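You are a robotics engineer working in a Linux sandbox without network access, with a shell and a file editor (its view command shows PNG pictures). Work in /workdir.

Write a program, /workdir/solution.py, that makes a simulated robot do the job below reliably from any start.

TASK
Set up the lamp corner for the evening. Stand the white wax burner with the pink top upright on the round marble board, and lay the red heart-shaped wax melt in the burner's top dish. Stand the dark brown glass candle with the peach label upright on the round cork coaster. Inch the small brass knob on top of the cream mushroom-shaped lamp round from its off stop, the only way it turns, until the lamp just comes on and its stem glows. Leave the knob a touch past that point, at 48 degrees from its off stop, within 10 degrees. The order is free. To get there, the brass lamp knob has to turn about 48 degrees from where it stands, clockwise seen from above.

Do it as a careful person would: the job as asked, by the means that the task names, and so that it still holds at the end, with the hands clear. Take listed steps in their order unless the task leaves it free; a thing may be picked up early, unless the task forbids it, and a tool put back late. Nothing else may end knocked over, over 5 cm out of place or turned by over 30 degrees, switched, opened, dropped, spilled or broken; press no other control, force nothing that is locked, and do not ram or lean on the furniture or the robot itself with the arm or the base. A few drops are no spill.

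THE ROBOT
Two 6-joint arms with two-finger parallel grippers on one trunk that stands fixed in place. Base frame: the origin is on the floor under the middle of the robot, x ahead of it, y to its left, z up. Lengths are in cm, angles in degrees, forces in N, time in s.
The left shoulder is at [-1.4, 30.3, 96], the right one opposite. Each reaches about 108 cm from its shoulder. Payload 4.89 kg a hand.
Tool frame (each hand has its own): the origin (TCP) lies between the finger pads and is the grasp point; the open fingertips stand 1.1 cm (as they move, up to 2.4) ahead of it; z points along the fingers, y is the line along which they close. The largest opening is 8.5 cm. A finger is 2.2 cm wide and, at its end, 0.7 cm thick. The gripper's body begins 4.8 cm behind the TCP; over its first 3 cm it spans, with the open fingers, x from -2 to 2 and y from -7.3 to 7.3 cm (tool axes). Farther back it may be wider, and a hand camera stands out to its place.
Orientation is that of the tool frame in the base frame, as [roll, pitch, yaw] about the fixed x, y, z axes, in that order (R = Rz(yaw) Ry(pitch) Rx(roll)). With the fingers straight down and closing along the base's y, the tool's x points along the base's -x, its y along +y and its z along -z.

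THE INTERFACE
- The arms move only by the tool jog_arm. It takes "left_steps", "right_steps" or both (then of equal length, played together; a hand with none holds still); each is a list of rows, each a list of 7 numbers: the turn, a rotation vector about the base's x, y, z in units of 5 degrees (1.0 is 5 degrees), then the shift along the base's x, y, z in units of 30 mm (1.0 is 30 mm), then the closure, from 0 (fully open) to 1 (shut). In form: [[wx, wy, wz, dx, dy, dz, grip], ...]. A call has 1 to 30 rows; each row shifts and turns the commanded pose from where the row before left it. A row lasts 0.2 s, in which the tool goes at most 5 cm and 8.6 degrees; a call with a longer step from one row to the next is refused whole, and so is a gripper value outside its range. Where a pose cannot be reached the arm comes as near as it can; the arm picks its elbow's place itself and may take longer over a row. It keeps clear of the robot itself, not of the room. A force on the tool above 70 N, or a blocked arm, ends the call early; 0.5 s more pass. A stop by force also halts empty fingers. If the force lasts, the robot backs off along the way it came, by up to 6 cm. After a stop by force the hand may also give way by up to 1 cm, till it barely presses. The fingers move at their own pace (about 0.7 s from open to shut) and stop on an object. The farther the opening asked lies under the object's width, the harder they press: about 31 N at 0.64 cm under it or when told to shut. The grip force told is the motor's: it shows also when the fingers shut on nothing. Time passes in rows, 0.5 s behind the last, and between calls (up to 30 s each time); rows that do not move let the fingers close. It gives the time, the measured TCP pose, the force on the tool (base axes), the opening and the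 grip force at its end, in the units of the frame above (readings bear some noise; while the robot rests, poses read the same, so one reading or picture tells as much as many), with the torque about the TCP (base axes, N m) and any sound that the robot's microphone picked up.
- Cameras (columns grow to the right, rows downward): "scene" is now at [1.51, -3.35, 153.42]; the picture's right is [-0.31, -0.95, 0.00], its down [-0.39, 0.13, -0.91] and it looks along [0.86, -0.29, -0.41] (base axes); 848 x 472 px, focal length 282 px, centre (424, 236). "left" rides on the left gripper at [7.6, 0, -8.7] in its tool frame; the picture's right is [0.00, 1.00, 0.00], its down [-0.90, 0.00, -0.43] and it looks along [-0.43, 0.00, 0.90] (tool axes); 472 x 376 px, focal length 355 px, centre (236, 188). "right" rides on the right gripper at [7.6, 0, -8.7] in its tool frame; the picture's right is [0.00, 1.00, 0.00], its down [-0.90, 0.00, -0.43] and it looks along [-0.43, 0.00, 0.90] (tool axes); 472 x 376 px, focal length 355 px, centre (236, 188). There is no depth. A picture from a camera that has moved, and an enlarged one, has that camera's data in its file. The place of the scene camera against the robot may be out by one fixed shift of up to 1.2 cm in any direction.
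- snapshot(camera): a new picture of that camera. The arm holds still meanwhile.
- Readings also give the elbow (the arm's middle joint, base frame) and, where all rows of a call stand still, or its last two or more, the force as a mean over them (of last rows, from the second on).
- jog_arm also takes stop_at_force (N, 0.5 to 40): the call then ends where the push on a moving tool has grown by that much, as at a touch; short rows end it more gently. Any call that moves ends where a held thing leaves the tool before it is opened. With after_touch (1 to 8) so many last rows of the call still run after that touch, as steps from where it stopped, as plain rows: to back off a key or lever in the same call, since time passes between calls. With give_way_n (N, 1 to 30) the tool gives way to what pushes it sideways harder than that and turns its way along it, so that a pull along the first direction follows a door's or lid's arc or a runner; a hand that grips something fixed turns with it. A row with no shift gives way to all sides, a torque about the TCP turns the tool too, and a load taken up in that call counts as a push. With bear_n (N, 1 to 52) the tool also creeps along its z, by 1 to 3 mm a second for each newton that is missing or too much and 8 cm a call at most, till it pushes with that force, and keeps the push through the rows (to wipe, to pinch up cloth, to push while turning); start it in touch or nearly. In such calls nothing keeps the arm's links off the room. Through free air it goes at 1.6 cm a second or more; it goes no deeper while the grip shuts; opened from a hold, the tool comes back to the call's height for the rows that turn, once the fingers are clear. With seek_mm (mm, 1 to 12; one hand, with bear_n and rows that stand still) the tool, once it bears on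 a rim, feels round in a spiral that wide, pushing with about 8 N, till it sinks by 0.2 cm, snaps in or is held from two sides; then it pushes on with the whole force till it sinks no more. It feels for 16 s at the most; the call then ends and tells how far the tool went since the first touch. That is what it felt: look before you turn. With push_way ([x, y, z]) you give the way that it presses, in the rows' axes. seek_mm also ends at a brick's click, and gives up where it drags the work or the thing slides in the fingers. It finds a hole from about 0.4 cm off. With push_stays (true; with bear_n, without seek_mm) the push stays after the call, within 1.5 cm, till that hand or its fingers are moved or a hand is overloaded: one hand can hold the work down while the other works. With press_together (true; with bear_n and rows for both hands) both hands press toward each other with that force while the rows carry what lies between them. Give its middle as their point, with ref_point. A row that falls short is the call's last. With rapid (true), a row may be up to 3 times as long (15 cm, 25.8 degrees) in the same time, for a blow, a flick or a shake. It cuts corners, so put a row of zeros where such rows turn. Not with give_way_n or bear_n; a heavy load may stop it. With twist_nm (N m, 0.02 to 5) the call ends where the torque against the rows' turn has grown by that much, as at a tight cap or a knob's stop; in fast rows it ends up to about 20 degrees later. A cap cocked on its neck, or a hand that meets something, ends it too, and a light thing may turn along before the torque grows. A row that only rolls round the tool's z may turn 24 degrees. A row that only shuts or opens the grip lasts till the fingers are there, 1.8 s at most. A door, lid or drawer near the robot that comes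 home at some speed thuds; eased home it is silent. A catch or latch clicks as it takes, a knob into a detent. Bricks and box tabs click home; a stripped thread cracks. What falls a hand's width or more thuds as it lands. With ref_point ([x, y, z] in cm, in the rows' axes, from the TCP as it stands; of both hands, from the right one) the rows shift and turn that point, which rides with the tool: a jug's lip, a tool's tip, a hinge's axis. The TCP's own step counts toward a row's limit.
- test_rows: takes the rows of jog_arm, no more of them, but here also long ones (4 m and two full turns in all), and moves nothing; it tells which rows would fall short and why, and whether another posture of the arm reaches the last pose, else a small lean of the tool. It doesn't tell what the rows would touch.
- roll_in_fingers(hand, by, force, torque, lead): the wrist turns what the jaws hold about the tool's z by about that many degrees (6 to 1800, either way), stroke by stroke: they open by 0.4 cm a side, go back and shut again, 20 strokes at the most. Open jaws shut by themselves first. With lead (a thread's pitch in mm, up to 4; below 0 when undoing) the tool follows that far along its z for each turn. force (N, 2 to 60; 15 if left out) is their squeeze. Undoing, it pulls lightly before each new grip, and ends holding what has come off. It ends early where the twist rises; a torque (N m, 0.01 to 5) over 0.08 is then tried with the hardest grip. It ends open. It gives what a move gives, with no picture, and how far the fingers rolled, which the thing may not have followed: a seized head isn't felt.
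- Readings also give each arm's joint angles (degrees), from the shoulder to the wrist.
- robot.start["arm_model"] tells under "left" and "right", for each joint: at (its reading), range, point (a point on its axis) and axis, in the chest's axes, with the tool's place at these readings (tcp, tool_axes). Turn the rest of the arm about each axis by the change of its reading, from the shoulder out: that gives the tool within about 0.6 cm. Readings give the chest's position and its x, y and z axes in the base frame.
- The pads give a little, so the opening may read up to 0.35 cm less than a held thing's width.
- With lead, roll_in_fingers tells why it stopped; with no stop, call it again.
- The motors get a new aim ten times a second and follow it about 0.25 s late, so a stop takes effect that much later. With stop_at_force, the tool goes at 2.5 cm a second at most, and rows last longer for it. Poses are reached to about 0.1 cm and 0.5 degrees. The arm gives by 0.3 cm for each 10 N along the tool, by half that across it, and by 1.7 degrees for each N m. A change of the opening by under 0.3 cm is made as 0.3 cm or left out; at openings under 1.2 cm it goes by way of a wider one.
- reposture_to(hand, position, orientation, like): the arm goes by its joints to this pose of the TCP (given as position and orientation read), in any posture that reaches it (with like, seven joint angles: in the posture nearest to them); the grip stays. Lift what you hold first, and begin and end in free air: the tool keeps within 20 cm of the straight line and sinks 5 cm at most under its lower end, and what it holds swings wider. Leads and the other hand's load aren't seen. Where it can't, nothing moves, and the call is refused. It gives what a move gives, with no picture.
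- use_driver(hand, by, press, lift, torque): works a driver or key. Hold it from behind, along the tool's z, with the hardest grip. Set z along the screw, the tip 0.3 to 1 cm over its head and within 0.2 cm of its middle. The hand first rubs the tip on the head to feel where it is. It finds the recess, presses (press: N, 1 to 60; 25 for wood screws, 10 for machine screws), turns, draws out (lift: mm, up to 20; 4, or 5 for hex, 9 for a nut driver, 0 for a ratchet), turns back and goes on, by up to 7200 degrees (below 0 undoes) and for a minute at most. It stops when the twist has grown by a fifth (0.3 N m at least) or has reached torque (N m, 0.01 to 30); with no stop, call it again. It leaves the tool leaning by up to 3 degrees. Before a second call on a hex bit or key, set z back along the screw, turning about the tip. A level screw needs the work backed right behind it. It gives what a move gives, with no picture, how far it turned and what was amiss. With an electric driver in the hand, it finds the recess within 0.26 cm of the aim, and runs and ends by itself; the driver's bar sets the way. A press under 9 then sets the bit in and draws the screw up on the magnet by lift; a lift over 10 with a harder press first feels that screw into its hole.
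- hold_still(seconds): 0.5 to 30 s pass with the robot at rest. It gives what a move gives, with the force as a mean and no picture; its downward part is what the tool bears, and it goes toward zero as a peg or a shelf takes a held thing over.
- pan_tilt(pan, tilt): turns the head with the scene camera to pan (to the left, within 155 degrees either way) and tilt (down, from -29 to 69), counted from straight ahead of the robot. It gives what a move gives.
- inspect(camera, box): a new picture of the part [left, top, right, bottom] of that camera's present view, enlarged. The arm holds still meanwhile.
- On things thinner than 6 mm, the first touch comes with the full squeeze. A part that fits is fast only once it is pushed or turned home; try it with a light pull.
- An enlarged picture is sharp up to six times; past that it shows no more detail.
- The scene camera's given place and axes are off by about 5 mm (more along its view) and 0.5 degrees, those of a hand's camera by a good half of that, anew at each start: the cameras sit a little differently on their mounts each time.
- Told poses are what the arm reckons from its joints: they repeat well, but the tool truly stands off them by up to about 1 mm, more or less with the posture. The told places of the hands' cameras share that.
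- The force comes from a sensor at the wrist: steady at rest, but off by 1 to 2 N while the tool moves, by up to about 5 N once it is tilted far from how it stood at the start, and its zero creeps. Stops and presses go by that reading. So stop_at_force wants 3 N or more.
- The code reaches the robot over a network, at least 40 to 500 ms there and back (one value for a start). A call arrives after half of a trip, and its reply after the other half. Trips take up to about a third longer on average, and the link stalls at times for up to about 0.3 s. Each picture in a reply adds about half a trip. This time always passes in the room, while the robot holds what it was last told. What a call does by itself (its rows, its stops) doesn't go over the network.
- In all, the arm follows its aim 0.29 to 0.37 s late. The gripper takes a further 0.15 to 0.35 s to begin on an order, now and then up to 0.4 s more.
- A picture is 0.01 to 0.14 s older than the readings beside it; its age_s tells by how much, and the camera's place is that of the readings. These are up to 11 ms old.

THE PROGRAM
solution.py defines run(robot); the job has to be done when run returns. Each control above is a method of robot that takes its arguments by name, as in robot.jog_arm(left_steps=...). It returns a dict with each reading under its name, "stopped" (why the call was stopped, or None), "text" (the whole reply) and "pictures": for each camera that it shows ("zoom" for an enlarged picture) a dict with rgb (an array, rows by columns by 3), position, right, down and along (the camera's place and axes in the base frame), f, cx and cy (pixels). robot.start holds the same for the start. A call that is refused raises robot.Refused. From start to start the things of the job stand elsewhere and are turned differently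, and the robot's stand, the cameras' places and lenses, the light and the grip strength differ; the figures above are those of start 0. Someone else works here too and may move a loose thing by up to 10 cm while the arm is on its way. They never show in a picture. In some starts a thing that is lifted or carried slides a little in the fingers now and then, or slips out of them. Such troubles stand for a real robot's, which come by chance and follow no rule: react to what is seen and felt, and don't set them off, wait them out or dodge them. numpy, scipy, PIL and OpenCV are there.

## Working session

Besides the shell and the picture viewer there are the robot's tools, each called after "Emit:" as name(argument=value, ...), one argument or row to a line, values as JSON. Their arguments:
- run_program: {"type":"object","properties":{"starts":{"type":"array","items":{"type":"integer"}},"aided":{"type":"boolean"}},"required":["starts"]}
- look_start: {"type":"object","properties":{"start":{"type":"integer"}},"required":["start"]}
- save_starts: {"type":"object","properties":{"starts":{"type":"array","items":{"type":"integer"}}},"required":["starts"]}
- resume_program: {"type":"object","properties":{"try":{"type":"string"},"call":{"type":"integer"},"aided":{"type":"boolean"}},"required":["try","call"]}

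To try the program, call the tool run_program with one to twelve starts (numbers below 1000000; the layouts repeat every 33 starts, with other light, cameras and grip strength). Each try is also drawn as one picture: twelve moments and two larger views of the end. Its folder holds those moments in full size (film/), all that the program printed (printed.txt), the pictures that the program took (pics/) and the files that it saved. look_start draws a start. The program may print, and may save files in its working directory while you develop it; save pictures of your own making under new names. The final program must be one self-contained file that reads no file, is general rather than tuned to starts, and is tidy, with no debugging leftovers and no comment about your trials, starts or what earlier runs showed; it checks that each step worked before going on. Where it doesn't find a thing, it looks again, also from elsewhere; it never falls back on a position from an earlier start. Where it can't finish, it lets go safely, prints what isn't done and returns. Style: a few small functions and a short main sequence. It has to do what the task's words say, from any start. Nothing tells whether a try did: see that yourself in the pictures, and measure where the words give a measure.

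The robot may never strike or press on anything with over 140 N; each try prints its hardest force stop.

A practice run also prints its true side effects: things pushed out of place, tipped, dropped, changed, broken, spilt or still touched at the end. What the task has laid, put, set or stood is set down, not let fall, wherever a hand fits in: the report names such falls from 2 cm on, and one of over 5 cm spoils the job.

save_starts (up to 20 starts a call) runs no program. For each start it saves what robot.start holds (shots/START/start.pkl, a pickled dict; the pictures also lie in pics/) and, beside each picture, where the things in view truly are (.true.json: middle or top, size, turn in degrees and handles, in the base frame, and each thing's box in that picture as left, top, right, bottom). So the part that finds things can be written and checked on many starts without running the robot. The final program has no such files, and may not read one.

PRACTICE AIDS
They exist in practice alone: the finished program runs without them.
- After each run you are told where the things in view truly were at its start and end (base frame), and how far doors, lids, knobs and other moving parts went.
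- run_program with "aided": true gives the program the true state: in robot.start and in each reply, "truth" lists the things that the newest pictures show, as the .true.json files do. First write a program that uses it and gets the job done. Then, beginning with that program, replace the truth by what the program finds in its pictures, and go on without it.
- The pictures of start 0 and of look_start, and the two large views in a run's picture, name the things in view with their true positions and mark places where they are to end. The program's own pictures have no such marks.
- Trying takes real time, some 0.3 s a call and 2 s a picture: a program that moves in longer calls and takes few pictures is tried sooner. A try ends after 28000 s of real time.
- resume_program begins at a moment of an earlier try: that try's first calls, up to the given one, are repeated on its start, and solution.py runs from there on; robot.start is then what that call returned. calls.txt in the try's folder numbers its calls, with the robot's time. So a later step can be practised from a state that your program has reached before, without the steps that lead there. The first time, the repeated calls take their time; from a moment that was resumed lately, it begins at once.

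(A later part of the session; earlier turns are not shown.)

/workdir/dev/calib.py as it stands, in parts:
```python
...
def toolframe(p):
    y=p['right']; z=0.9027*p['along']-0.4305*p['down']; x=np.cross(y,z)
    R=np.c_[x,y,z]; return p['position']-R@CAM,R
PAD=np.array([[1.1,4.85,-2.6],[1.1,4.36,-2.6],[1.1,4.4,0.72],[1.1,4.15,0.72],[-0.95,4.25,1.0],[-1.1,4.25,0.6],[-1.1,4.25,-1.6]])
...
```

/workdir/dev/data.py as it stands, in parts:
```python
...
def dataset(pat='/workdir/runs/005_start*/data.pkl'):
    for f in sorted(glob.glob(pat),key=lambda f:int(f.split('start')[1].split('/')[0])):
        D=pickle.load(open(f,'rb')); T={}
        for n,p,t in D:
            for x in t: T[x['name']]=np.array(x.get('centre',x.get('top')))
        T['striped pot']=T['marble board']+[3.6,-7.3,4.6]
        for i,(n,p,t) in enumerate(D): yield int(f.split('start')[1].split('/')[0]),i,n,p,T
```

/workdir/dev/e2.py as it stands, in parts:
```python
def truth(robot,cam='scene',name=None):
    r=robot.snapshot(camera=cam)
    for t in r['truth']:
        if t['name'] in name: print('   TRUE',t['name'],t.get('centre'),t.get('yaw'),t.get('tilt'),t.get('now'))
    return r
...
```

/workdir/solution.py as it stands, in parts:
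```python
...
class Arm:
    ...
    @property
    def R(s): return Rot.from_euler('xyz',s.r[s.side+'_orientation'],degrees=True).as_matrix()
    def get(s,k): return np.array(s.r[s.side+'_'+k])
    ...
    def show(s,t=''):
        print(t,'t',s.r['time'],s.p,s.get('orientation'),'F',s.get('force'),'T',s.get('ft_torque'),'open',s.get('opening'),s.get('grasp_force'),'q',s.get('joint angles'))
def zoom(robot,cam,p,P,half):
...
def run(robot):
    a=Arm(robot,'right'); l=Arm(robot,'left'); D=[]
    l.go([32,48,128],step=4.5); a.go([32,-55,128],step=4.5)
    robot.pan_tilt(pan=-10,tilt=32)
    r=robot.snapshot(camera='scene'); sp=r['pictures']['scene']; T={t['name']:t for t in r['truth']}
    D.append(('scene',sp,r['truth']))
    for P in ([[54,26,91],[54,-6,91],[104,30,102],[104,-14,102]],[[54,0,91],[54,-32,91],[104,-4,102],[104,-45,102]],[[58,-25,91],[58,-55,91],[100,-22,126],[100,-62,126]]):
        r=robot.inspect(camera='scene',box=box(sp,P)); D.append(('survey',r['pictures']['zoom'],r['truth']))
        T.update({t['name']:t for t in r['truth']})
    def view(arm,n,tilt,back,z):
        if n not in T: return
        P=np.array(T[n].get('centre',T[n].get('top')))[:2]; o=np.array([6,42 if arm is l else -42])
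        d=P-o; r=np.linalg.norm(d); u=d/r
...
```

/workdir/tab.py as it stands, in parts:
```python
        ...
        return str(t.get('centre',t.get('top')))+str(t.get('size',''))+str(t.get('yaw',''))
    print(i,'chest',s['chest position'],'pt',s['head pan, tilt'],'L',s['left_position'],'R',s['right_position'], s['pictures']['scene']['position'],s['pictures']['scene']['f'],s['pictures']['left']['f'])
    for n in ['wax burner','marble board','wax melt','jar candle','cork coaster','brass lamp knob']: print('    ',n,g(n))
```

```bash
cd /workdir; cat > dev/main.py <<'E'
"""Set up the lamp corner: burner on the board, melt in the burner, candle on the coaster, lamp on.

Lengths are in cm and angles in degrees, in the base frame. A thing's place is the middle of its foot.
"""
from collections import namedtuple
from itertools import product

import cv2
import numpy as np
from scipy.ndimage import map_coordinates
from scipy.spatial.transform import Rotation

X, Y, Z = np.eye(3)
COUNTER = 91.0
WORK_MIDDLE, WORK_HALF = np.array([82.0, -18.0, COUNTER]), np.array([30.0, 48.0])
SCENE_VIEWS = ([[54, 26, 91], [54, -6, 91], [104, 30, 102], [104, -14, 102]],
               [[54, 0, 91], [54, -32, 91], [104, -4, 102], [104, -45, 102]],
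               [[56, -22, 91], [56, -58, 91], [100, -20, 129], [100, -62, 129]])
SCENE_ERROR = 4.5
KNOB_GOAL, KNOB_STROKE, KNOB_TOP, KNOB_TILT = 48.0, 25.0, 32.0, 70.0

# Outer shapes as upright cylinders (radius, bottom, top), and tops to stand on (radius, height).
SHAPES = {"board": [(12.6, 0, 1.6)], "pot": [(7.2, 0, 9.6)], "coaster": [(4.6, 0, 0.6)],
          "burner": [(4.3, 0, 10.5)], "candle": [(3.2, 0, 7.2)], "melt": [(1.7, 0, 1.2)], "mug": [(6.5, 0, 9.5)],
          "lamp": [(4.0, 0, 22), (15.5, 21, 26), (12, 26, 29), (7, 29, 32)]}
TOPS = {"burner": (3.0, 8.4), "board": (12.6, 1.6), "coaster": (4.6, 0.6)}
STANDS_ON = {"melt": ("burner", "board", "coaster"), "burner": ("board", "coaster"),
             "candle": ("board", "coaster"), "pot": ("board",)}
# Opening on the way in, and the least and most that it reads with the thing held.
JAWS = {"burner": (2.3, 0.25, 1.0), "melt": (5.2, 1.0, 3.5), "candle": (8.5, 5.5, 6.8), "lamp": (8.5, 5.2, 6.1)}
FULL_OPENING = 8.5
# Outline of a black finger pad of the open gripper, in the tool frame.
PAD = np.array([[1.1, 4.85, -2.72], [1.1, 4.33, -2.72], [1.1, 4.34, 0.62], [1.1, 4.1, 0.62],
                [-0.85, 4.25, 1.0], [-1.07, 4.25, 0.72], [-1.07, 4.25, -1.5]])

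Pose = namedtuple("Pose", "p R")
Grip = namedtuple("Grip", "tilt side")


class Trouble(Exception):
    """A step did not go as planned."""


# ---------------------------------------------------------------- geometry

def turn(axis, degrees):
    return cv2.Rodrigues(np.radians(degrees) * np.asarray(axis, float))[0]


def attitude(heading, tilt, spin=0):
    """Fingers leaning from straight down by tilt towards heading; spin 180 puts the camera on top."""
    return turn(Z, heading) @ turn(Y, -tilt) @ np.diag([-1.0, 1.0, -1.0]) @ turn(Z, spin)


def rotation_between(start, end):
    return Rotation.from_matrix(end @ start.T).as_rotvec(degrees=True)


def apart(a, b):
    return np.linalg.norm((np.asarray(a) - b)[..., :2], axis=-1)


def ramp(values, zero, one):
    return np.clip((values - zero) / (one - zero), 0, 1)


def shifted(pose, by):
    return Pose(pose.p + by, pose.R)


def poses_along(start, points, end_R, step):
    """Poses a row apart on the straight legs through the points, with a rest at each corner."""
    corners = np.array([start.p, *points])
    lengths = np.linalg.norm(np.diff(corners, axis=0), axis=1) + 1e-6
    shares = np.r_[0, np.cumsum(lengths)] / lengths.sum()
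    swing = rotation_between(start.R, end_R)
    poses = []
    for i, length in enumerate(lengths):
        rows = max(length / step, np.linalg.norm(swing) * (shares[i + 1] - shares[i]) / 7)
        for t in [*np.linspace(0, 1, int(rows) + 2)[1:], 1]:
            poses.append(Pose(corners[i] + t * (corners[i + 1] - corners[i]),
                              turn(swing, shares[i] + t * (shares[i + 1] - shares[i])) @ start.R))
    return poses


# ---------------------------------------------------------------- seeing

def project(picture, points):
    d = np.asarray(points, float) - picture["position"]
    depth = np.maximum(d @ picture["along"], 1e-3)
    return np.stack([picture["cx"] + picture["f"] * (d @ picture["right"]) / depth,
                     picture["cy"] + picture["f"] * (d @ picture["down"]) / depth], -1)


def colours(picture):
    """Per pixel: how far it belongs to each colour class (0 to 1), and logarithmic brightness."""
    if "colours" not in picture:
        rgb = cv2.GaussianBlur(picture["rgb"].astype(np.float32), (0, 0), 0.7) / 255
        hue, sat, val = cv2.split(cv2.cvtColor(rgb, cv2.COLOR_RGB2HSV))
        hue = (hue + 90) % 360 - 90
        lit, log = ramp(val, 0.06, 0.12), np.log(rgb + 0.04)
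        rosy = ramp(hue, 17, 10) * ramp(hue, -45, -30) * ramp(sat, 0.25, 0.38) * lit
        picture["colours"] = {
            "rosy": rosy,
            "red": rosy * ramp(sat, 0.6, 0.74),
            "wood": ramp(hue, 10, 17) * ramp(hue, 44, 36) * ramp(sat, 0.38, 0.52) * lit,
            "yellow": ramp(hue, 30, 36) * ramp(hue, 75, 62) * ramp(sat, 0.45, 0.6) * lit,
            "teal": ramp(hue, 120, 145) * ramp(hue, 215, 195) * ramp(sat, 0.25, 0.4) * lit,
            "grey": ramp(sat, 0.58, 0.45) * lit,
            "cool": np.clip(log[..., 1] - log[..., 0], -0.7, 0),
            "light": log[..., 0],
            "log": log,
            "seen": np.ones_like(val)}
    return picture["colours"]


class TopView:
    """A picture redrawn on level planes. Each measure is a map over the places where a thing might stand."""

    def __init__(self, picture, middle, half, cell):
        self.picture, self.floor, self.cell = picture, middle[2], cell
        xs, ys = (m + np.arange(-h, h + cell / 2, cell) for m, h in zip(middle, np.broadcast_to(half, 2)))
        self.places = np.stack(np.meshgrid(xs, ys, [self.floor], indexing="ij"), -1)[:, :, 0]
        self.pixels = {}

    def layer(self, colour, height):
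        if height not in self.pixels:
            self.pixels[height] = project(self.picture, self.places + height * Z).astype(np.float32) - 0.5
        border = cv2.BORDER_REPLICATE if colour in ("cool", "light", "log") else cv2.BORDER_CONSTANT
        return cv2.remap(colours(self.picture)[colour], self.pixels[height], None, cv2.INTER_LINEAR, borderMode=border)

    def band(self, inner, outer):
        n = int(outer / self.cell) + 1
        x, y = np.mgrid[-n:n + 1, -n:n + 1] * self.cell
        r, soft = np.hypot(x, y), self.cell / 2
        weight = ramp(outer - r, -soft, soft) * ramp(r - inner, -soft, soft)
        return weight / weight.sum(), np.arctan2(y, x)

    def ring(self, colour, height, inner, outer):
        """Mean of the colour between two radii."""
        return cv2.filter2D(self.layer(colour, height), -1, self.band(inner, outer)[0])

    def step(self, colour, height, radius, width=0.4):
        """How much more of the colour lies just inside the radius than just outside."""
        return self.ring(colour, height, radius - width, radius) - self.ring(colour, height, radius, radius + width)

    def circle(self, height, radius):
        """How much of a circle is drawn by edges of any colour."""
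        layer = self.layer("log", height)
        gx, gy = (cv2.Sobel(layer, -1, *order) / (8 * self.cell) for order in ((0, 1), (1, 0)))
        xx, yy, xy = ((a * b).sum(-1) for a, b in ((gx, gx), (gy, gy), (gx, gy)))
        weight, angle = self.band(radius - 0.06, radius + 0.06)
        return (cv2.filter2D((xx - yy) / (xx + yy + 0.6), -1, weight * np.cos(2 * angle))
                + cv2.filter2D(2 * xy / (xx + yy + 0.6), -1, weight * np.sin(2 * angle)))


def like_board(v):
    outline = v.step("grey", 1.6, 12.5) + v.circle(1.6, 12.5)
    return outline * ramp(v.ring("grey", 1.6, 0, 12), 0.15, 0.35) * ramp(v.ring("wood", 0, 13.5, 15), 0.2, 0.5)


def like_pot(v):
    rim = v.ring("rosy", 9.2, 6.7, 7.1)
    outline = rim - (v.ring("rosy", 9.2, 6.0, 6.5) + v.ring("rosy", 9.2, 7.3, 7.8)) / 2 + v.circle(9.2, 7.1)
    return outline * ramp(rim, 0.1, 0.4) * ramp(v.ring("grey", 9.2, 0, 6), 0.2, 0.5)


def like_coaster(v):
    line = v.ring("cool", 0.6, 3.72, 3.98)
    contrast = np.minimum(line - v.ring("cool", 0.6, 3.3, 3.6), line - v.ring("cool", 0.6, 4.1, 4.45))
    return 9 * contrast * ramp(v.ring("wood", 0.6, 4.1, 4.5), 0.2, 0.5)


def like_burner(v):
    outline = v.step("rosy", 10.5, 4.25) + v.step("rosy", 6.1, 4.2) + v.step("yellow", 8.4, 2.83) + v.circle(10.5, 4.25)
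    return outline / 2 * ramp(v.ring("yellow", 8.4, 1.5, 2.8), 0.03, 0.15) * ramp(v.ring("rosy", 10.5, 3.8, 4.2), 0.3, 0.6)


def like_candle(v):
    outline = v.circle(7.2, 2.8) + v.circle(5.8, 2.5) + v.circle(0.2, 3.15) - v.step("light", 7.2, 2.8, 0.25)
    dark = v.ring("light", 5.0, 3.5, 5.5) - v.ring("light", 6.2, 2.6, 3.1)
    return (outline / 2 * ramp(v.ring("grey", 5.8, 0, 2.4), 0.2, 0.5) * ramp(dark, 0, 0.3)
            * ramp(v.ring("wood", 3.0, 4.5, 6.0), 0.15, 0.45))


def like_melt(v):
    return v.ring("red", 0.6, 0, 1.3) - 1.5 * v.ring("rosy", 0.6, 2.0, 2.6) - (1 - v.ring("seen", 0.6, 2.0, 2.6))


def like_mug(v):
    return 1.5 * v.ring("teal", 4.0, 0, 4.2)


def like_lamp(v):
    knob = v.step("yellow", KNOB_TOP, 2.65, 0.3) + v.step("yellow", KNOB_TOP - 1.5, 2.85, 0.3)
    return 2 * knob * ramp(v.ring("yellow", 31.2, 0, 2.5), 0.3, 0.6) * ramp(v.ring("grey", 29, 5, 9), 0.2, 0.5)


LIKENESS = {"board": like_board, "pot": like_pot, "coaster": like_coaster, "burner": like_burner,
            "candle": like_candle, "melt": like_melt, "mug": like_mug, "lamp": like_lamp}
LIKE_ENOUGH = 0.4


def best_match(name, picture, middle, radius, cell):
    """The score and the place of the best likeness within the radius round middle, at its height."""
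    view = TopView(picture, middle, radius + SHAPES[name][0][0] + 6, cell)
    allowed = (apart(view.places, middle) <= radius) & (abs(view.places - WORK_MIDDLE)[..., :2] < WORK_HALF).all(-1)
    scores = np.where(allowed, LIKENESS[name](view), 0)
    best = np.unravel_index(scores.argmax(), scores.shape)
    return scores[best], view.places[best]


def find(name, pictures, regions):
    """The thing's place in the first region (middle, radius) where one of the pictures shows it, or None."""
    for middle, radius in regions:
        matches = [(*best_match(name, picture, middle, radius, 0.2), picture) for picture in pictures]
        score, place, picture = max(matches, key=lambda match: match[0])
        if score > LIKE_ENOUGH:
            return best_match(name, picture, place, 0.4, 0.05)[1]
    return None


def mount_error(picture, pose):
    """How far a hand camera sits off its told place (tool axes), from where it sees the open fingers."""
    light, shift = colours(picture)["light"], np.zeros(3)
    shares = np.linspace(0.2, 0.8, 6)[:, None, None, None]
    for step, pixels in ((0.12, 1.7), (0.02, 0.9)):
        shifts, score = shift + np.mgrid[-10:11, -10:11, -10:11].reshape(3, -1).T * step, 0
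        for pad in (PAD, PAD[::-1] * [1, -1, 1]):
            corners = project(picture, pose.p + (pad - shifts[:, None]) @ pose.R.T) - 0.5
            sides = np.diff(corners, axis=1)
            out = sides[..., ::-1] * [-pixels, pixels] / np.linalg.norm(sides, axis=-1, keepdims=True)
            edge = corners[:, :-1] + shares * sides
            outer, inner = (map_coordinates(light, (edge + s * out).T[::-1], order=1) for s in (1, -1))
            score = score + np.tanh(2 * (outer - inner)).mean((0, 2)) / 2
        shift = shifts[score.argmax()]
    return shift if score.max() > 0.4 else None


def melt_outline(picture, place):
    """Points round the melt's footprint."""
    view = TopView(picture, place, 2.4, 0.04)
    inside = np.minimum(view.layer("red", 0.15), view.layer("red", 1.05)) > 0.4
    contours = cv2.findContours(inside.astype(np.uint8), cv2.RETR_EXTERNAL, cv2.CHAIN_APPROX_NONE)[0]
    if not contours:
        raise Trouble("the melt's outline is not clear")
    columns, rows = max(contours, key=cv2.contourArea)[:, 0].T
    return view.places[rows, columns]


def pointer_bearing(picture, lamp):
    """Direction of the dark line on the knob, counted clockwise from above."""
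    angles, radii = np.radians(np.arange(360.0)), np.linspace(1.0, 2.2, 13)[:, None, None]
    points = lamp + KNOB_TOP * Z + radii * np.stack([np.cos(angles), -np.sin(angles), 0 * angles], -1)
    light = map_coordinates(colours(picture)["light"], (project(picture, points) - 0.5).T[::-1], order=1).mean(1)
    dark = np.median(light) - light
    if dark.max() < 0.2:
        raise Trouble("the knob's pointer is not to be seen")
    return np.angle(np.sum(np.maximum(dark - dark.max() / 2, 0) * np.exp(1j * angles)), deg=True)


def stem_glow(picture, lamp):
    """Logarithm of how much brighter the lamp's stem is than its shade."""
    to_camera = (picture["position"] - lamp) * [1, 1, 0] / apart(picture["position"], lamp)
    light = colours(picture)["light"]
    stem, shade = (np.median(map_coordinates(light, project(picture, lamp + out * to_camera + heights[:, None] * Z).T[::-1], order=1))
                   for out, heights in ((3, np.linspace(6, 12, 9)), (12, np.linspace(23, 26, 9))))
    return stem - shade


# ---------------------------------------------------------------- arms

class Hand:
    """One arm with its gripper and camera: readings, kinematics and plain moves."""

    def __init__(self, robot, side):
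        self.robot, self.side, self.reply = robot, side, robot.start
        model = robot.start["arm_model"][side]
        self.moving = np.any(model["axis"], axis=1)
        self.axes, self.pivots, self.zero, self.limits = (
            np.array(model[key], float)[self.moving] for key in ("axis", "point", "at", "range"))
        self.axes /= np.linalg.norm(self.axes, axis=1, keepdims=True)
        self.pivots += robot.start["chest position"]
        self.tool = Pose(np.add(model["tcp"], robot.start["chest position"]), np.transpose(model["tool_axes"]))
        outward = np.sign(self.pivots[0, 1])
        self.parked = Pose(self.pivots[0] + [26, 10 * outward, 32], attitude(0, 0))
        self.jaw, self.load, self.camera_shift = FULL_OPENING, None, None

    def read(self, key):
        return np.array(self.reply[f"{self.side}_{key}"])

    @property
    def pose(self):
        return Pose(self.read("position"), Rotation.from_euler("xyz", self.read("orientation"), degrees=True).as_matrix())

    def bearing(self, point):
        return np.degrees(np.arctan2(*(point - self.pivots[0])[1::-1]))

    def forward(self, joints):
        """The tool's pose, and the joints' pivots and axes."""
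        R, t, pivots, axes = np.eye(3), np.zeros(3), [], []
        for axis, pivot, angle in zip(self.axes, self.pivots, joints - self.zero):
            pivots.append(R @ pivot + t)
            axes.append(R @ axis)
            R = R @ turn(axis, angle)
            t = pivots[-1] - R @ pivot
        return Pose(R @ self.tool.p + t, R @ self.tool.R), np.array(pivots), np.array(axes)

    def solve(self, pose, joints):
        """Joint angles near the given ones that reach the pose with room to spare, or None."""
        for _ in range(25):
            now, pivots, axes = self.forward(joints)
            error = np.r_[pose.p - now.p, 25 * cv2.Rodrigues(pose.R @ now.R.T)[0].ravel()]
            if np.linalg.norm(error) < 0.05:
                spare = np.array([5, 5, 10, 5, 5, 1.5])
                within = (joints > self.limits[:, 0] + spare) & (joints < self.limits[:, 1] - spare)
                return joints if within.all() and 18 < joints[4] < 162 else None
            jacobian = np.c_[np.cross(axes, now.p - pivots), 25 * axes].T
            change = np.degrees(np.linalg.solve(jacobian.T @ jacobian + 0.5 * np.eye(6), jacobian.T @ error))
            joints = joints + change * min(1, 25 / abs(change).max())
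        return None

    def balls(self, pose, joints, jaw):
        """Balls (middles, radii) that cover the fingers, the gripper, the wrist and the forearm."""
        pair = [(0, jaw / 2 + 0.5, 0.8, 1.2), (0, jaw / 2 + 0.6, -1.3, 1.3), (0, jaw / 2 + 1.4, -3.6, 1.7),
                (0, jaw / 4 + 3.2, -6, 2.1), (0, 4.6, -8.6, 2.2)]
        tool = np.array([*pair, *(np.array(pair) * [1, -1, 1, 1]), (0, 0, -7.6, 3), (0, 0, -11.5, 4.2), (0, 0, -16, 4.2),
                         (0, 0, -20, 4.4), (0, 0, -24.2, 6), (8.2, 0, -10.6, 2.3), (-4.4, 0, -11.5, 2.6)])
        pivots = self.forward(joints)[1]
        return (np.vstack([pose.p + tool[:, :3] @ pose.R.T, pivots[4], np.linspace(pivots[3], pivots[2], 6)]),
                np.r_[tool[:, 3], 6.8, 5.8, np.full(5, 5.0)])

    def jog(self, rows, **options):
        """Play rows of (turn in degrees, shift in cm); tell whether they ran to the end."""
        steps = [[*map(float, np.r_[swing / 5, shift / 3]), 1 - self.jaw / FULL_OPENING] for swing, shift in rows]
        self.reply = self.robot.jog_arm(**{f"{self.side}_steps": steps}, **options)
        if self.load and not self.holds(self.load):
            raise Trouble(f"the {self.load} slipped out of the fingers")
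        return not self.reply["stopped"]

    def follow(self, poses, **options):
        for first in range(0, len(poses), 30):
            part = [self.pose, *poses[first:first + 30]]
            if not self.jog([(rotation_between(a.R, b.R), b.p - a.p) for a, b in zip(part, part[1:])], **options):
                return False
        return True

    def go(self, pose, step=2.0):
        if not self.follow(poses_along(self.pose, [pose.p], pose.R, step)):
            raise Trouble(f"the {self.side} arm was stopped: {self.reply['stopped']}")

    def feel_down(self, pose, step=0.5):
        """Go towards the pose till something is touched twice; tell how much height was left."""
        for _ in range(2):
            if self.follow(poses_along(self.pose, [pose.p], pose.R, step), stop_at_force=4):
                break
        return self.pose.p[2] - pose.p[2]

    def set_jaw(self, opening):
        if opening != self.jaw:
            self.jaw = float(np.clip(opening, 0, FULL_OPENING))
            self.jog([(0 * Z, 0 * Z)])

    def holds(self, name):
        return JAWS[name][1] < self.read("opening") < JAWS[name][2]

    def picture(self):
        picture = dict(self.robot.snapshot(camera=self.side)["pictures"][self.side])
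        if self.camera_shift is None and self.jaw == FULL_OPENING:
            self.camera_shift = mount_error(picture, self.pose)
        if self.camera_shift is not None:
            picture["position"] = picture["position"] + self.pose.R @ self.camera_shift
        return picture


def grip_pose(name, place, heading, grip):
    """The candle is taken round its body, the melt by the fingertips, the burner by the wall of its dish."""
    R, lean = attitude(heading, grip.tilt), np.sin(np.radians(grip.tilt))
    if name == "candle":
        return Pose(place + 4.5 * Z, R)
    floor = place + (TOPS["burner"][1] + 0.1) * Z + 4.0 * grip.side * R[:, 1] if name == "burner" else place
    tip = floor + (0.2 + 1.1 * lean) * Z + 1.15 * lean * turn(Z, heading)[:, 0]
    return Pose(tip - 2.38 * R[:, 2], R)


def hover_pose(pose):
    """Above and behind a grip, with the thing in the camera's view."""
    return shifted(pose, -8 * pose.R[:, 2] + (3 + 5 * np.hypot(*pose.R[:2, 2])) * Z)


# ---------------------------------------------------------------- the corner

class Corner:
    """What is known of the things' places, and the moves among them."""

    def __init__(self, robot):
        self.robot, self.at = robot, {}
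        self.hands = [Hand(robot, "right"), Hand(robot, "left")]
        self.off_bearing = self.dark_glow = None
        robot.pan_tilt(pan=-10, tilt=32)

    def top_of(self, name):
        return self.at[name] + TOPS[name][1] * Z

    def locate(self, name, pictures, radius=None):
        """Look for the thing on the tops that it may stand on, then on the counter."""
        middle = self.at[name] if radius and name in self.at else WORK_MIDDLE
        radius = radius if radius and name in self.at else 57
        tops = [(self.top_of(top), TOPS[top][0]) for top in STANDS_ON.get(name, ())
                if top in self.at and apart(self.at[top], middle) < radius + TOPS[top][0]]
        return find(name, pictures, tops + [(np.r_[middle[:2], COUNTER], radius)])

    def scene_pictures(self):
        whole = self.robot.snapshot(camera="scene")["pictures"]["scene"]
        size = whole["rgb"].shape[1::-1]
        corners = [np.clip(project(whole, view), 0, size) for view in SCENE_VIEWS]
        return [dict(self.robot.inspect(camera="scene", box=[int(v) for v in (*c.min(0), *c.max(0))])["pictures"]["zoom"])
                for c in corners]

    def survey(self):
        """Park the arms and look over the counter from the head; closer sightings stand unless a thing has moved."""
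        self.park()
        pictures = self.scene_pictures()
        for name in LIKENESS:
            place = self.locate(name, pictures)
            if place is not None and (name not in self.at or apart(place, self.at[name]) > SCENE_ERROR * (1 + (name == "lamp"))):
                self.at[name] = place
        return pictures

    def glance(self, hand, *wanted):
        """Update the things near the hand's camera; a wanted one that is not there is forgotten."""
        picture = hand.picture()
        for name in LIKENESS:
            near = name not in self.at or apart(self.at[name], hand.pose.p) < 32
            if name != hand.load and (name in wanted or near and name != "lamp"):
                place = self.locate(name, [picture], 13)
                if place is not None:
                    self.at[name] = place
                elif name in wanted:
                    self.at.pop(name, None)
                    raise Trouble(f"the {name} is not where it was seen")
        return picture

    def look_from_above(self, point, distance, *wanted):
        """Bring a hand camera over the point."""
        for tilt, hand in product((0, 12, 24, 36), sorted(self.hands, key=lambda hand: apart(hand.pivots[0], point) + 12 * (hand.side == "left"))):
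            R = attitude(hand.bearing(point), tilt)
            pose = Pose(point - R @ [-3 + tilt / 6, 0, distance], R)
            if self.clearance(hand, [pose], fresh=True) > 2:
                self.take_turn(hand)
                self.travel(hand, pose)
                return self.glance(hand, *wanted)
        raise Trouble("no hand can be brought over the place to look")

    def look_at(self, name):
        """Measure a thing's place from close by, searching the counter for it if need be."""
        for x, y in product((68, 90), (-12, 10, -34)):
            if name not in self.at:
                self.look_from_above(np.array([x, y, COUNTER]), 32)
        if name not in self.at:
            raise Trouble(f"the {name} is nowhere to be seen")
        distance = {"board": 30, "burner": 24, "candle": 22}.get(name, 19)
        return self.look_from_above(self.at[name], distance, name)

    def clearance(self, hand, poses, ignore=(), jaw=None, fresh=False):
        """The least gap between the arm with its load and the things along the poses; -inf if out of reach."""
        shapes = np.array([(*self.at[name][:2], radius, self.at[name][2] + bottom, self.at[name][2] + top)
                           for name in self.at if name != hand.load and name not in ignore
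                           for radius, bottom, top in SHAPES[name]] or [(0, 0, 0, 0, 0)])
        joints, least = hand.zero if fresh else hand.read("joint angles")[hand.moving], np.inf
        for pose in poses:
            joints = hand.solve(pose, joints)
            if joints is None:
                return -np.inf
            middles, radii = hand.balls(pose, joints, float(hand.read("opening")) if jaw is None else jaw)
            widths = np.zeros_like(radii)
            least = min(least, (middles[10:, 2] - radii[10:] - COUNTER).min())
            if hand.load:
                middles = np.vstack([middles, pose.p + pose.R @ hand.foot])
                radii, widths = np.r_[radii, 0], np.r_[widths, SHAPES[hand.load][0][0]]
            beside = np.linalg.norm(middles[:, None, :2] - shapes[:, :2], axis=-1) - shapes[:, 2] - widths[:, None]
            over = np.maximum(middles[:, None, 2] - shapes[:, 4], shapes[:, 3] - middles[:, None, 2])
            least = min(least, (np.hypot(np.maximum(beside, 0), np.maximum(over, 0)) - radii[:, None]).min())
        return least

    def take_way(self, hand, goal, ways, step, room):
        """Follow the first of the ways (lists of via points) that has the room, or else the widest."""
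        room = min(room, self.clearance(hand, [hand.pose]) - 0.15, self.clearance(hand, [goal]) - 0.15)
        widest, chosen = min(0.4, room), None
        for way in ways:
            poses = poses_along(hand.pose, [*way, goal.p], goal.R, step)
            gap = self.clearance(hand, poses)
            if gap > widest:
                widest, chosen = gap, poses
                if gap >= room:
                    break
        if chosen is None:
            raise Trouble(f"the {hand.side} arm has no clear way")
        if not hand.follow(chosen):
            raise Trouble(f"the {hand.side} arm was stopped: {hand.reply['stopped']}")

    def travel(self, hand, goal):
        """Move the empty hand, by way of higher and nearer points if things are in the way."""
        start = hand.pose
        ways = [[]] + [[pose.p + up * Z - back * turn(Z, hand.bearing(pose.p))[:, 0] for pose in (start, goal)]
                       for up, back in ((6, 3), (12, 8), (4, 14), (20, 16), (10, 28))]
        self.take_way(hand, goal, ways, 4.0, 4.0)

    def carry(self, hand, goal):
        """Move the load low over the counter, round things rather than over them, and rise late."""
        a, b = hand.pose.p, goal.p
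        across = np.cross(Z, b - a) / max(apart(a, b), 1e-6)
        bends = [a + (b - a) * [share, share, 0] + aside * across
                 for aside in (0, 5, -5, 10, -10, 16, -16) for share in (0.7, 0.5, 0.3, 0.85, 0.15, 0)]
        ways = [[bend, np.r_[bend[:2], b[2]]] for bend in bends if bend[0] > min(a[0], b[0], 68) - 0.1]
        ways += [[np.r_[p[:2], max(a[2], b[2]) + up] for p in (a, b)] for up in (2, 6, 10)]
        self.take_way(hand, goal, ways, 2.0, 2.0)

    def park(self, hands=None):
        for hand in hands or self.hands:
            if np.linalg.norm(hand.pose.p - hand.parked.p) > 1:
                if hand.pose.R[2, 0] > 0.3:
                    self.travel(hand, Pose(hand.parked.p + 24 * X, attitude(0, 20, 90)))
                self.travel(hand, hand.parked)

    def take_turn(self, hand):
        self.park([other for other in self.hands if other is not hand])

    def best_heading(self, hand, name, place, grip, ignore, rise, outline=None):
        """The cost and the heading of the best way to have the hand on the thing at this place."""
        best = (np.inf, None)
        for offset in sorted(range(-75, 76, 15), key=abs):
            cost, heading = abs(offset) / 10, hand.bearing(place) + offset
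            pose = grip_pose(name, place, heading, grip)
            if outline is not None:
                across = outline @ pose.R[:, 1]
                cost += 8 * abs((outline[across.argmax()] - outline[across.argmin()]) @ turn(Z, heading)[:, 0])
            if cost < best[0]:
                gap = self.clearance(hand, [pose, shifted(pose, rise * Z), hover_pose(pose)], ignore, JAWS[name][0], fresh=True)
                if gap > 0.5:
                    best = min(best, (cost + 15 * max(0, 2.5 - gap), heading))
        return best

    def plan(self, name, support, spot, outline):
        """The hand, the grip and the headings with which the thing is best taken and set down."""
        under = [top for top in STANDS_ON[name] if top in self.at and apart(self.at[top], self.at[name]) < TOPS[top][0]]
        rider = ["melt"] if name == "burner" and "melt" in self.at and apart(self.at["melt"], self.at[name]) < 3 else []
        best = (np.inf,)
        for tilt, hand, side in product(range(0, 56, 5), self.hands, (1, -1) if name == "burner" else (0,)):
            grip = Grip(tilt, side)
            if tilt / 2 < best[0]:
                cost_to, to = self.best_heading(hand, name, spot, grip, [name, support, *rider], 2.5)
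                if tilt / 2 + cost_to < best[0]:
                    cost_from, start = self.best_heading(hand, name, self.at[name], grip, [name, *under, *rider], 3.5, outline)
                    best = min(best, (tilt / 2 + cost_to + cost_from, hand, grip, start, to), key=lambda plan: plan[0])
        if best[0] == np.inf:
            raise Trouble(f"no hand can bring the {name} to the {support}")
        return best[1:]

    def pick_up(self, hand, name, heading, grip):
        expected = self.at[name]
        self.take_turn(hand)
        self.travel(hand, hover_pose(grip_pose(name, expected, heading, grip)))
        picture = self.glance(hand, name)
        if apart(self.at[name], expected) > 1.5:
            raise Trouble(f"the {name} has been moved")
        if name == "melt":
            outline = melt_outline(picture, self.at[name]) @ turn(Z, heading)
            self.at[name] = turn(Z, heading) @ (outline.max(0) + outline.min(0)) / 2
        pose = grip_pose(name, self.at[name], heading, grip)
        hand.jaw = JAWS[name][0]
        hand.go(shifted(pose, (6 if name == "candle" else 3.5) * Z))
        if hand.feel_down(pose) > 0.5:
            raise Trouble(f"the fingers met something on their way to the {name}")
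        hand.set_jaw(0)
        if not hand.holds(name):
            raise Trouble(f"the fingers missed the {name}")
        hand.load, hand.foot = name, (self.at[name] - hand.pose.p) @ hand.pose.R
        hand.go(shifted(hand.pose, (3.5 if name == "burner" else 2.8) * Z), 0.8)

    def set_down(self, hand, name, support, spot_on, heading, grip):
        """Carry the load over its spot, look whether that is still there, and lower it till it stands."""
        above = {"burner": 1.9, "candle": 2.2, "melt": 3.8}[name]
        for _ in range(3):
            spot = spot_on(self)
            self.carry(hand, grip_pose(name, spot + above * Z, heading, grip))
            self.glance(hand, *([support] if support != "board" else []))
            if apart(spot_on(self), spot) < 1.0:
                break
        spot = spot_on(self)
        hand.go(grip_pose(name, spot + (above - 1) * Z, heading, grip), 0.8)
        hand.feel_down(grip_pose(name, spot - 0.8 * Z, heading, grip), 0.3)
        self.at[name] = spot
        self.let_go(hand)
        self.glance(hand, name)

    def let_go(self, hand):
        """Lower what is held till it stands, open the fingers, and draw the hand up and back."""
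        name, hand.load = hand.load, None
        opening = float(hand.read("opening"))
        hand.set_jaw(max(hand.jaw, min(opening + 0.9, 5) if name == "melt" else JAWS[name][0] if name else opening + 1.5))
        pose = hand.pose
        hand.go(shifted(pose, 3.5 * Z), 1.0)
        hand.jaw = FULL_OPENING
        hand.go(hover_pose(pose))

    def recover(self):
        """After trouble: put down what is still held and get the hands free."""
        for hand in self.hands:
            if hand.load and hand.holds(hand.load):
                hand.feel_down(shifted(hand.pose, (COUNTER - 0.8 - (hand.pose.p + hand.pose.R @ hand.foot)[2]) * Z))
            else:
                hand.load = None
            if hand.jaw < FULL_OPENING or hand.pose.p[2] < COUNTER + 14:
                self.let_go(hand)


# ---------------------------------------------------------------- the steps

def spot_on_board(corner):
    """The most central place on the board that leaves a gap to the pot."""
    offsets = np.mgrid[-7:7.1:0.25, -7:7.1:0.25, 0:1].reshape(3, -1).T
    places = corner.top_of("board") + offsets[np.argsort(abs(offsets).max(1) + 0.1 * apart(offsets, 0 * Z))]
    return places[np.argmax(apart(places, corner.at["pot"]) > 13.6)] if "pot" in corner.at else places[0]


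def put(corner, name, support, spot_on, tolerance):
    """Bring the thing onto its support; tell whether it stood there already."""
    corner.look_at(support)
    picture = corner.look_at(name)
    if abs(corner.at[name][2] - corner.top_of(support)[2]) < 0.1 and apart(corner.at[name], corner.at[support]) < tolerance:
        return True
    outline = melt_outline(picture, corner.at[name]) if name == "melt" else None
    hand, grip, heading_from, heading_to = corner.plan(name, support, spot_on(corner), outline)
    corner.pick_up(hand, name, heading_from, grip)
    corner.set_down(hand, name, support, spot_on, heading_to, grip)
    return False


def stand_burner(corner):
    return put(corner, "burner", "board", spot_on_board, 7.5)


def lay_melt(corner):
    return put(corner, "melt", "burner", lambda corner: corner.top_of("burner"), 2.2)


def stand_candle(corner):
    return put(corner, "candle", "coaster", lambda corner: corner.top_of("coaster"), 1.2)


def knob_pose(corner, hand, heading, back=0.0, up=0.0):
    R = attitude(hand.bearing(corner.at["lamp"]) + heading, KNOB_TILT, 180)
    return Pose(corner.at["lamp"] + (KNOB_TOP + 0.15 + up) * Z - back * R[:, 2], R)


def knob_angle(corner, hand):
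    """Look at the knob from close by; tell how far it stands from its off stop."""
    hand.go(knob_pose(corner, hand, 22, 6, 3.5), 3.0)
    bearing = pointer_bearing(corner.glance(hand, "lamp"), corner.at["lamp"])
    if corner.off_bearing is None:
        corner.off_bearing = bearing
    return (bearing - corner.off_bearing + 180) % 360 - 180


def inch_knob(corner, hand, by):
    """One stroke: take the knob by its sides and swing the hand slowly round the knob's axis."""
    heading = 22 + by / 2
    hand.go(knob_pose(corner, hand, heading, 0, 2.2))
    if hand.feel_down(knob_pose(corner, hand, heading)) < 0.4:
        hand.set_jaw(0)
        if hand.holds("lamp"):
            rows = int(abs(by) / 2) + 1
            hand.jog([(-by / rows * Z, 0 * Z)] * rows, twist_nm=0.8)
        hand.set_jaw(FULL_OPENING)
    hand.go(shifted(hand.pose, 2.2 * Z), 1.0)


def light_lamp(corner):
    """Inch the knob to its goal; tell whether it stood there already."""
    hand = corner.hands[0]
    if "lamp" not in corner.at:
        raise Trouble("the lamp is nowhere to be seen")
    corner.take_turn(hand)
    corner.travel(hand, Pose(hand.parked.p + 24 * X, attitude(0, 20, 90)))
    corner.travel(hand, knob_pose(corner, hand, 22, 22, 6))
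    corner.glance(hand, "lamp")
    for stroke in range(6):
        missing = KNOB_GOAL - knob_angle(corner, hand)
        if abs(missing) < 4:
            break
        inch_knob(corner, hand, np.clip(missing, -KNOB_STROKE, KNOB_STROKE))
    hand.go(knob_pose(corner, hand, 22, 22, 6), 3.0)
    return stroke == 0


STEPS = {"the burner is not on the board": stand_burner, "the melt is not in the burner's dish": lay_melt,
         "the candle is not on the coaster": stand_candle, "the lamp's knob is not at its goal": light_lamp}


def attempt(corner, step):
    """Work on a step till a look confirms it; tell how many rounds of work it took, or None."""
    for rounds in range(5):
        try:
            corner.survey()
            if step(corner):
                return rounds
        except (Trouble, corner.robot.Refused) as trouble:
            print(f"Trying again: {trouble}")
            corner.recover()
    return None


def run(robot):
    corner = Corner(robot)
    for _ in range(3):
        results = {failing: attempt(corner, step) for failing, step in STEPS.items()}
        if not any(results.values()):
            break
    corner.park()
    undone = [failing for failing, result in results.items() if result is None]
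    print("Not done: " + "; ".join(undone) if undone else "The lamp corner is set up.")
E
cat > dev/debug.py <<'E'


# ======== debug wrapper
import traceback, pickle, time as _time
_run = run
_LOG = []
class _Spy:
    def __init__(s, robot): s._r = robot; s.start = robot.start; s.Refused = robot.Refused; s.n = 0; s.truth = {}; s.t = 0
    def __getattr__(s, k):
        f = getattr(s._r, k)
        def g(**kw):
            r = f(**kw); s.n += 1; s.t = r.get('time', s.t)
            if r.get('stopped') and 'as much as was asked' not in r['stopped']: print(f'  [{s.n}] STOPPED', r['stopped'][:150])
            for line in r['text'].split('\n'):
                if 'sound' in line or 'heard' in line: print(f'  [{s.n}] SOUND', line[:150])
            if r.get('pictures'):
                s.last = r.get('truth', [])
                for t in s.last: s.truth[t['name']] = t
            return r
        return g
_N = {'board': 'marble board', 'pot': 'striped pot', 'coaster': 'cork coaster', 'burner': 'wax burner', 'candle': 'jar candle', 'melt': 'wax melt', 'lamp': 'brass lamp knob'}
def _f(v): return np.array2string(np.asarray(v, float), precision=2, suppress_small=True)
def _wrap(cls, name, after=None, before=None):
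    f = getattr(cls, name)
    def g(self, *a, **k):
        if before: before(self, *a)
        r = f(self, *a, **k)
        if after: after(self, r, *a)
        return r
    setattr(cls, name, g)
def _state(c, names):
    out = []
    for n in names:
        if n not in c.at: out.append(f'{n} ?'); continue
        t = {x['name']: x for x in c.robot.last}.get(_N.get(n))
        s = f'{n} {_f(c.at[n])}'
        if t: s += f" err{_f(c.at[n][:2] - t.get('centre', t.get('top'))[:2])}" + (f" tilt{t['tilt']}" if t.get('tilt') else '') + (f" now{t['now']}" if 'now' in t else '')
        out.append(s)
    return '; '.join(out)
def _held(c, h):
    t = {x['name']: x for x in c.robot.last}.get(_N.get(h.load))
    if not t: return ''
    return f" HELD centre-foot {_f(np.array(t['centre']) - (h.pose.p + h.pose.R @ h.foot))} tilt {t.get('tilt')}"
_wrap(Corner, 'survey', lambda c, r: print(f'[{c.robot.n} {c.robot.t}s] survey', ' '.join(f'{n}{_f(np.round(c.at[n],1))}' for n in c.at)))
_wrap(Corner, 'glance', lambda c, r, h, *w: print(f'  [{c.robot.n}] glance', h.side, _state(c, w), _held(c, h)))
_wrap(Corner, 'plan', lambda c, r, n, *a: print(f'  [{c.robot.n}] PLAN', n, r[0].side, r[1], round(r[2]), round(r[3])))
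_wrap(Hand, 'feel_down', lambda h, r, *a: print(f'  [{h.robot.n}] feel_down left {r:.2f} F', h.read('force')))
_wrap(Hand, 'set_jaw', lambda h, r, w: w == 0 and print(f'  [{h.robot.n}] shut', h.read('opening'), h.read('grasp_force'), 'F', h.read('force')))
_ka = knob_angle
def knob_angle(c, h):
    r = _ka(c, h); print('  knob', round(r, 1)); return r
def run(robot):
    t = _time.process_time()
    try: _run(_Spy(robot))
    except Exception: traceback.print_exc(); print(traceback.format_exc()); raise
    print('cpu', round(_time.process_time() - t))
E
cat dev/main.py dev/debug.py > solution.py
cat > dev/test_see.py <<'E'
import sys; sys.path.insert(0,'/workdir/dev')
from main import *; from data import *
import time
from collections import defaultdict
N={'board':'marble board','pot':'striped pot','coaster':'cork coaster','burner':'wax burner','candle':'jar candle','melt':'wax melt','lamp':'brass lamp knob','mug':'mug'}
names=sys.argv[1:] or list(N)
H={'burner':9,'candle':6,'coaster':.6,'melt':.6,'board':0,'pot':9,'lamp':31,'mug':5}
R=defaultdict(list); t0=time.time(); sh={}
from calib import toolframe
for s,i,n,p,T in dataset():
    if i==0: continue
    T['mug']=T['marble board']+[10.5,63.5,0]
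    if i>=4:
        t,Rr=toolframe(p); key=(s,8<=i<=10)
        if key not in sh: sh[key]=mount_error(p,Pose(t,Rr))
        p['position']=p['position']+Rr@sh[key]
    for name in names:
        z=92.6 if name=='pot' else 91; tr=T[N[name]]
        v=TopView(p,[82,-18,z],[36,54],0.2); sc=LIKENESS[name](v)
        d=apart(v.places,tr)
        ins=(abs(v.places-WORK_MIDDLE)[...,:2]<WORK_HALF).all(-1)
        near=d<(4.5 if name!='lamp' else 12)
        k=np.unravel_index(np.argmax(np.where(near,sc,-9)),sc.shape); kf=np.unravel_index(np.argmax(np.where(ins&(d>(7 if name!='lamp' else 16)),sc,-9)),sc.shape)
        uv=project(p,[*tr[:2],z+H[name]]); h,w=p['rgb'].shape[:2]
        vis=(40<uv[0]<w-40)and(15<uv[1]<h-30) if i<4 else (n==N[name] or (n,name) in (('knob','lamp'),('marble board','pot')))
        s2,pl=best_match(name,p,v.places[k],0.4,0.05) if sc[k]>0.2 else (0,tr)
        R[name].append((s,i,vis,sc[k],s2,*(pl[:2]-tr[:2]),sc[kf],*v.places[kf][:2]))
print('time',time.time()-t0, 'mean shift',np.mean(list(sh.values()),0))
np.set_printoptions(precision=2,suppress=True,linewidth=200)
for name,r in R.items():
    r=np.array(r); print('==',name)
    for lab,m in (('scene',r[:,1]<4),('hand',r[:,1]>=4)):
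        q=r[m&(r[:,2]>0)]
        if len(q):
            e=np.hypot(q[:,5],q[:,6])
            print(lab,len(q),'score',np.percentile(q[:,3],[0,5,20,50,100]),'err',np.percentile(e,[50,90,100]),'mean',q[:,5:7].mean(0),'low',[(int(a[0]),int(a[1]),round(float(a[3]),2)) for a in q[np.argsort(q[:,3])[:3]]])
        q=r[m]; g=q[q[:,3]>0.4]; print('   false',[(int(a[0]),int(a[1]),round(float(a[7]),2),int(a[8]),int(a[9])) for a in q[np.argsort(-q[:,7])[:3]]],'worst accepted',[(int(a[0]),int(a[1]),round(float(a[3]),2),round(float(np.hypot(*a[5:7])),1)) for a in g[np.argsort(-np.hypot(g[:,5],g[:,6]))[:3]]])
E
python3 dev/test_see.py
```

```text
time 120.55833387374878 mean shift [-0.03083333 -0.01        0.07333333]
== board
scene 24 score [0.5  0.53 0.55 0.62 0.75] err [1.67 3.17 3.97] mean [-1.02  0.86] low [(9, 3, 0.5), (10, 2, 0.53), (6, 3, 0.53)]
   false [(9, 3, 0.27, 98, -63), (7, 3, 0.27, 91, -63), (7, 2, 0.27, 109, -38)] worst accepted [(5, 3, 0.73, 4.0), (5, 2, 0.74, 4.0), (3, 3, 0.73, 3.2)]
hand 12 score [0.67 0.67 0.67 0.7  0.84] err [0.48 0.66 0.73] mean [-0.42  0.18] low [(6, 4, 0.67), (12, 4, 0.67), (4, 4, 0.67)]
   false [(4, 4, 0.38, 87, -42), (8, 4, 0.36, 87, -47), (3, 4, 0.36, 82, -42)] worst accepted [(5, 9, 0.44, 1.9), (12, 7, 0.4, 0.8), (7, 4, 0.84, 0.7)]
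== pot
scene 24 score [0.73 0.83 0.92 1.07 1.4 ] err [2.43 3.48 3.52] mean [ 1.29 -0.33] low [(10, 2, 0.73), (10, 3, 0.82), (7, 3, 0.89)]
   false [(3, 2, 0.17, 66, -34), (3, 3, 0.17, 66, -34), (11, 3, 0.16, 68, -34)] worst accepted [(4, 3, 0.9, 3.5), (10, 3, 0.82, 3.5), (10, 2, 0.73, 3.5)]
hand 12 score [1.19 1.19 1.23 1.26 1.33] err [0.28 0.48 0.52] mean [0.  0.1] low [(2, 4, 1.19), (7, 4, 1.19), (9, 4, 1.23)]
   false [(4, 9, 0.21, 97, 3), (6, 9, 0.16, 88, -13), (12, 9, 0.13, 81, -17)] worst accepted [(7, 4, 1.19, 0.5), (10, 4, 1.31, 0.5), (2, 4, 1.19, 0.4)]
== coaster
scene 32 score [0.4  0.6  0.85 1.28 2.51] err [1.78 3.02 3.07] mean [1.21 0.25] low [(10, 3, 0.4), (10, 1, 0.58), (12, 3, 0.62)]
   false [(5, 2, 0.27, 99, -63), (1, 2, 0.25, 101, -64), (6, 2, 0.24, 73, -54)] worst accepted [(9, 2, 1.34, 3.1), (8, 3, 0.98, 3.1), (8, 1, 1.35, 3.1)]
hand 12 score [0.83 1.04 1.25 1.32 1.72] err [0.14 0.25 0.32] mean [ 0.08 -0.05] low [(10, 10, 0.83), (8, 10, 1.22), (5, 10, 1.24)]
   false [(11, 5, 0.31, 79, -14), (3, 5, 0.31, 72, 15), (7, 5, 0.29, 78, -20)] worst accepted [(2, 9, 0.56, 0.8), (10, 5, 0.61, 0.6), (9, 9, 0.45, 0.5)]
== burner
scene 36 score [0.69 0.72 0.74 0.78 0.9 ] err [2.13 3.15 3.68] mean [1.29 0.02] low [(4, 3, 0.69), (12, 3, 0.71), (6, 3, 0.72)]
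   false [(4, 3, 0.02, 103, 2), (4, 1, 0.02, 103, 2), (4, 2, 0.02, 103, 2)] worst accepted [(4, 3, 0.69, 3.7), (4, 1, 0.72, 3.6), (4, 2, 0.74, 3.6)]
hand 24 score [0.43 0.93 0.97 1.01 1.14] err [0.11 0.29 0.46] mean [-0.1   0.01] low [(4, 5, 0.43), (8, 6, 0.93), (2, 6, 0.95)]
   false [(5, 9, 0.0, 105, -65), (1, 4, 0.0, 52, -65), (1, 6, 0.0, 52, -65)] worst accepted [(9, 9, 0.73, 1.1), (5, 9, 0.75, 1.1), (2, 9, 0.78, 1.1)]
== candle
scene 29 score [0.22 0.64 0.74 0.77 0.89] err [1.71 2.37 2.66] mean [0.62 0.23] low [(12, 3, 0.22), (2, 3, 0.63), (5, 3, 0.67)]
   false [(1, 1, 0.33, 89, 29), (8, 2, 0.3, 72, -11), (8, 1, 0.3, 72, -11)] worst accepted [(8, 2, 0.8, 2.7), (8, 1, 0.81, 2.5), (4, 1, 0.83, 2.5)]
hand 24 score [0.61 0.65 0.71 0.75 0.85] err [0.21 0.41 0.52] mean [ 0.21 -0.08] low [(10, 9, 0.61), (5, 9, 0.65), (2, 9, 0.66)]
   false [(6, 10, 0.39, 83, 20), (1, 8, 0.37, 82, 20), (12, 10, 0.37, 83, 20)] worst accepted [(10, 5, 0.87, 1.1), (3, 9, 0.75, 0.5), (3, 8, 0.82, 0.5)]
== melt
scene 31 score [0.89 0.9  0.95 0.96 0.99] err [1.58 2.51 2.62] mean [0.84 0.05] low [(4, 1, 0.89), (4, 3, 0.89), (4, 2, 0.91)]
   false [(2, 2, 0.24, 100, -64), (10, 2, 0.23, 95, -58), (7, 2, 0.22, 102, -65)] worst accepted [(4, 3, 0.89, 2.6), (4, 2, 0.91, 2.6), (4, 1, 0.89, 2.6)]
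hand 12 score [0.95 0.95 0.96 0.96 0.97] err [0.28 0.4  0.47] mean [-0.07  0.02] low [(1, 7, 0.95), (11, 7, 0.95), (2, 7, 0.96)]
   false [(12, 10, 0.32, 92, -20), (8, 7, 0.28, 93, -14), (11, 4, 0.28, 83, -55)] worst accepted [(2, 9, 0.67, 1.4), (9, 9, 0.85, 1.0), (11, 8, 0.53, 0.9)]
== lamp
scene 12 score [0.54 0.55 0.59 0.66 0.81] err [3.1  5.04 5.18] mean [ 2.01 -0.46] low [(5, 3, 0.54), (10, 3, 0.56), (9, 3, 0.59)]
   false [(1, 1, 0.0, 52, -65), (1, 2, -0.0, 52, -65), (1, 3, -0.0, 52, -65)] worst accepted [(4, 3, 0.73, 5.2), (10, 3, 0.56, 5.1), (9, 3, 0.59, 4.8)]
hand 24 score [1.2  1.37 1.44 1.52 1.66] err [0.22 0.36 0.43] mean [-0.18 -0.12] low [(9, 11, 1.2), (9, 12, 1.36), (2, 11, 1.43)]
   false [(12, 11, 0.0, 83, -35), (1, 4, -0.0, 52, -65), (1, 6, 0.0, 52, -65)] worst accepted [(5, 11, 1.43, 0.4), (1, 11, 1.53, 0.4), (4, 11, 1.59, 0.4)]
== mug
scene 12 score [0.85 0.86 0.88 0.93 1.04] err [3.23 4.74 4.77] mean [2.56 1.99] low [(8, 1, 0.85), (7, 1, 0.86), (9, 1, 0.88)]
   false [(2, 1, 0.95, 89, 24), (4, 1, 0.93, 95, 29), (9, 1, 0.89, 95, 24)] worst accepted [(12, 1, 0.93, 4.8), (10, 1, 0.88, 4.7), (11, 1, 0.93, 4.7)]
   false [(8, 6, 0.83, 94, 24), (4, 9, 0.82, 95, 28), (2, 6, 0.77, 89, 25)] worst accepted [(8, 6, 0.68, 4.9), (2, 6, 0.67, 4.9), (4, 9, 0.92, 4.9)]
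```

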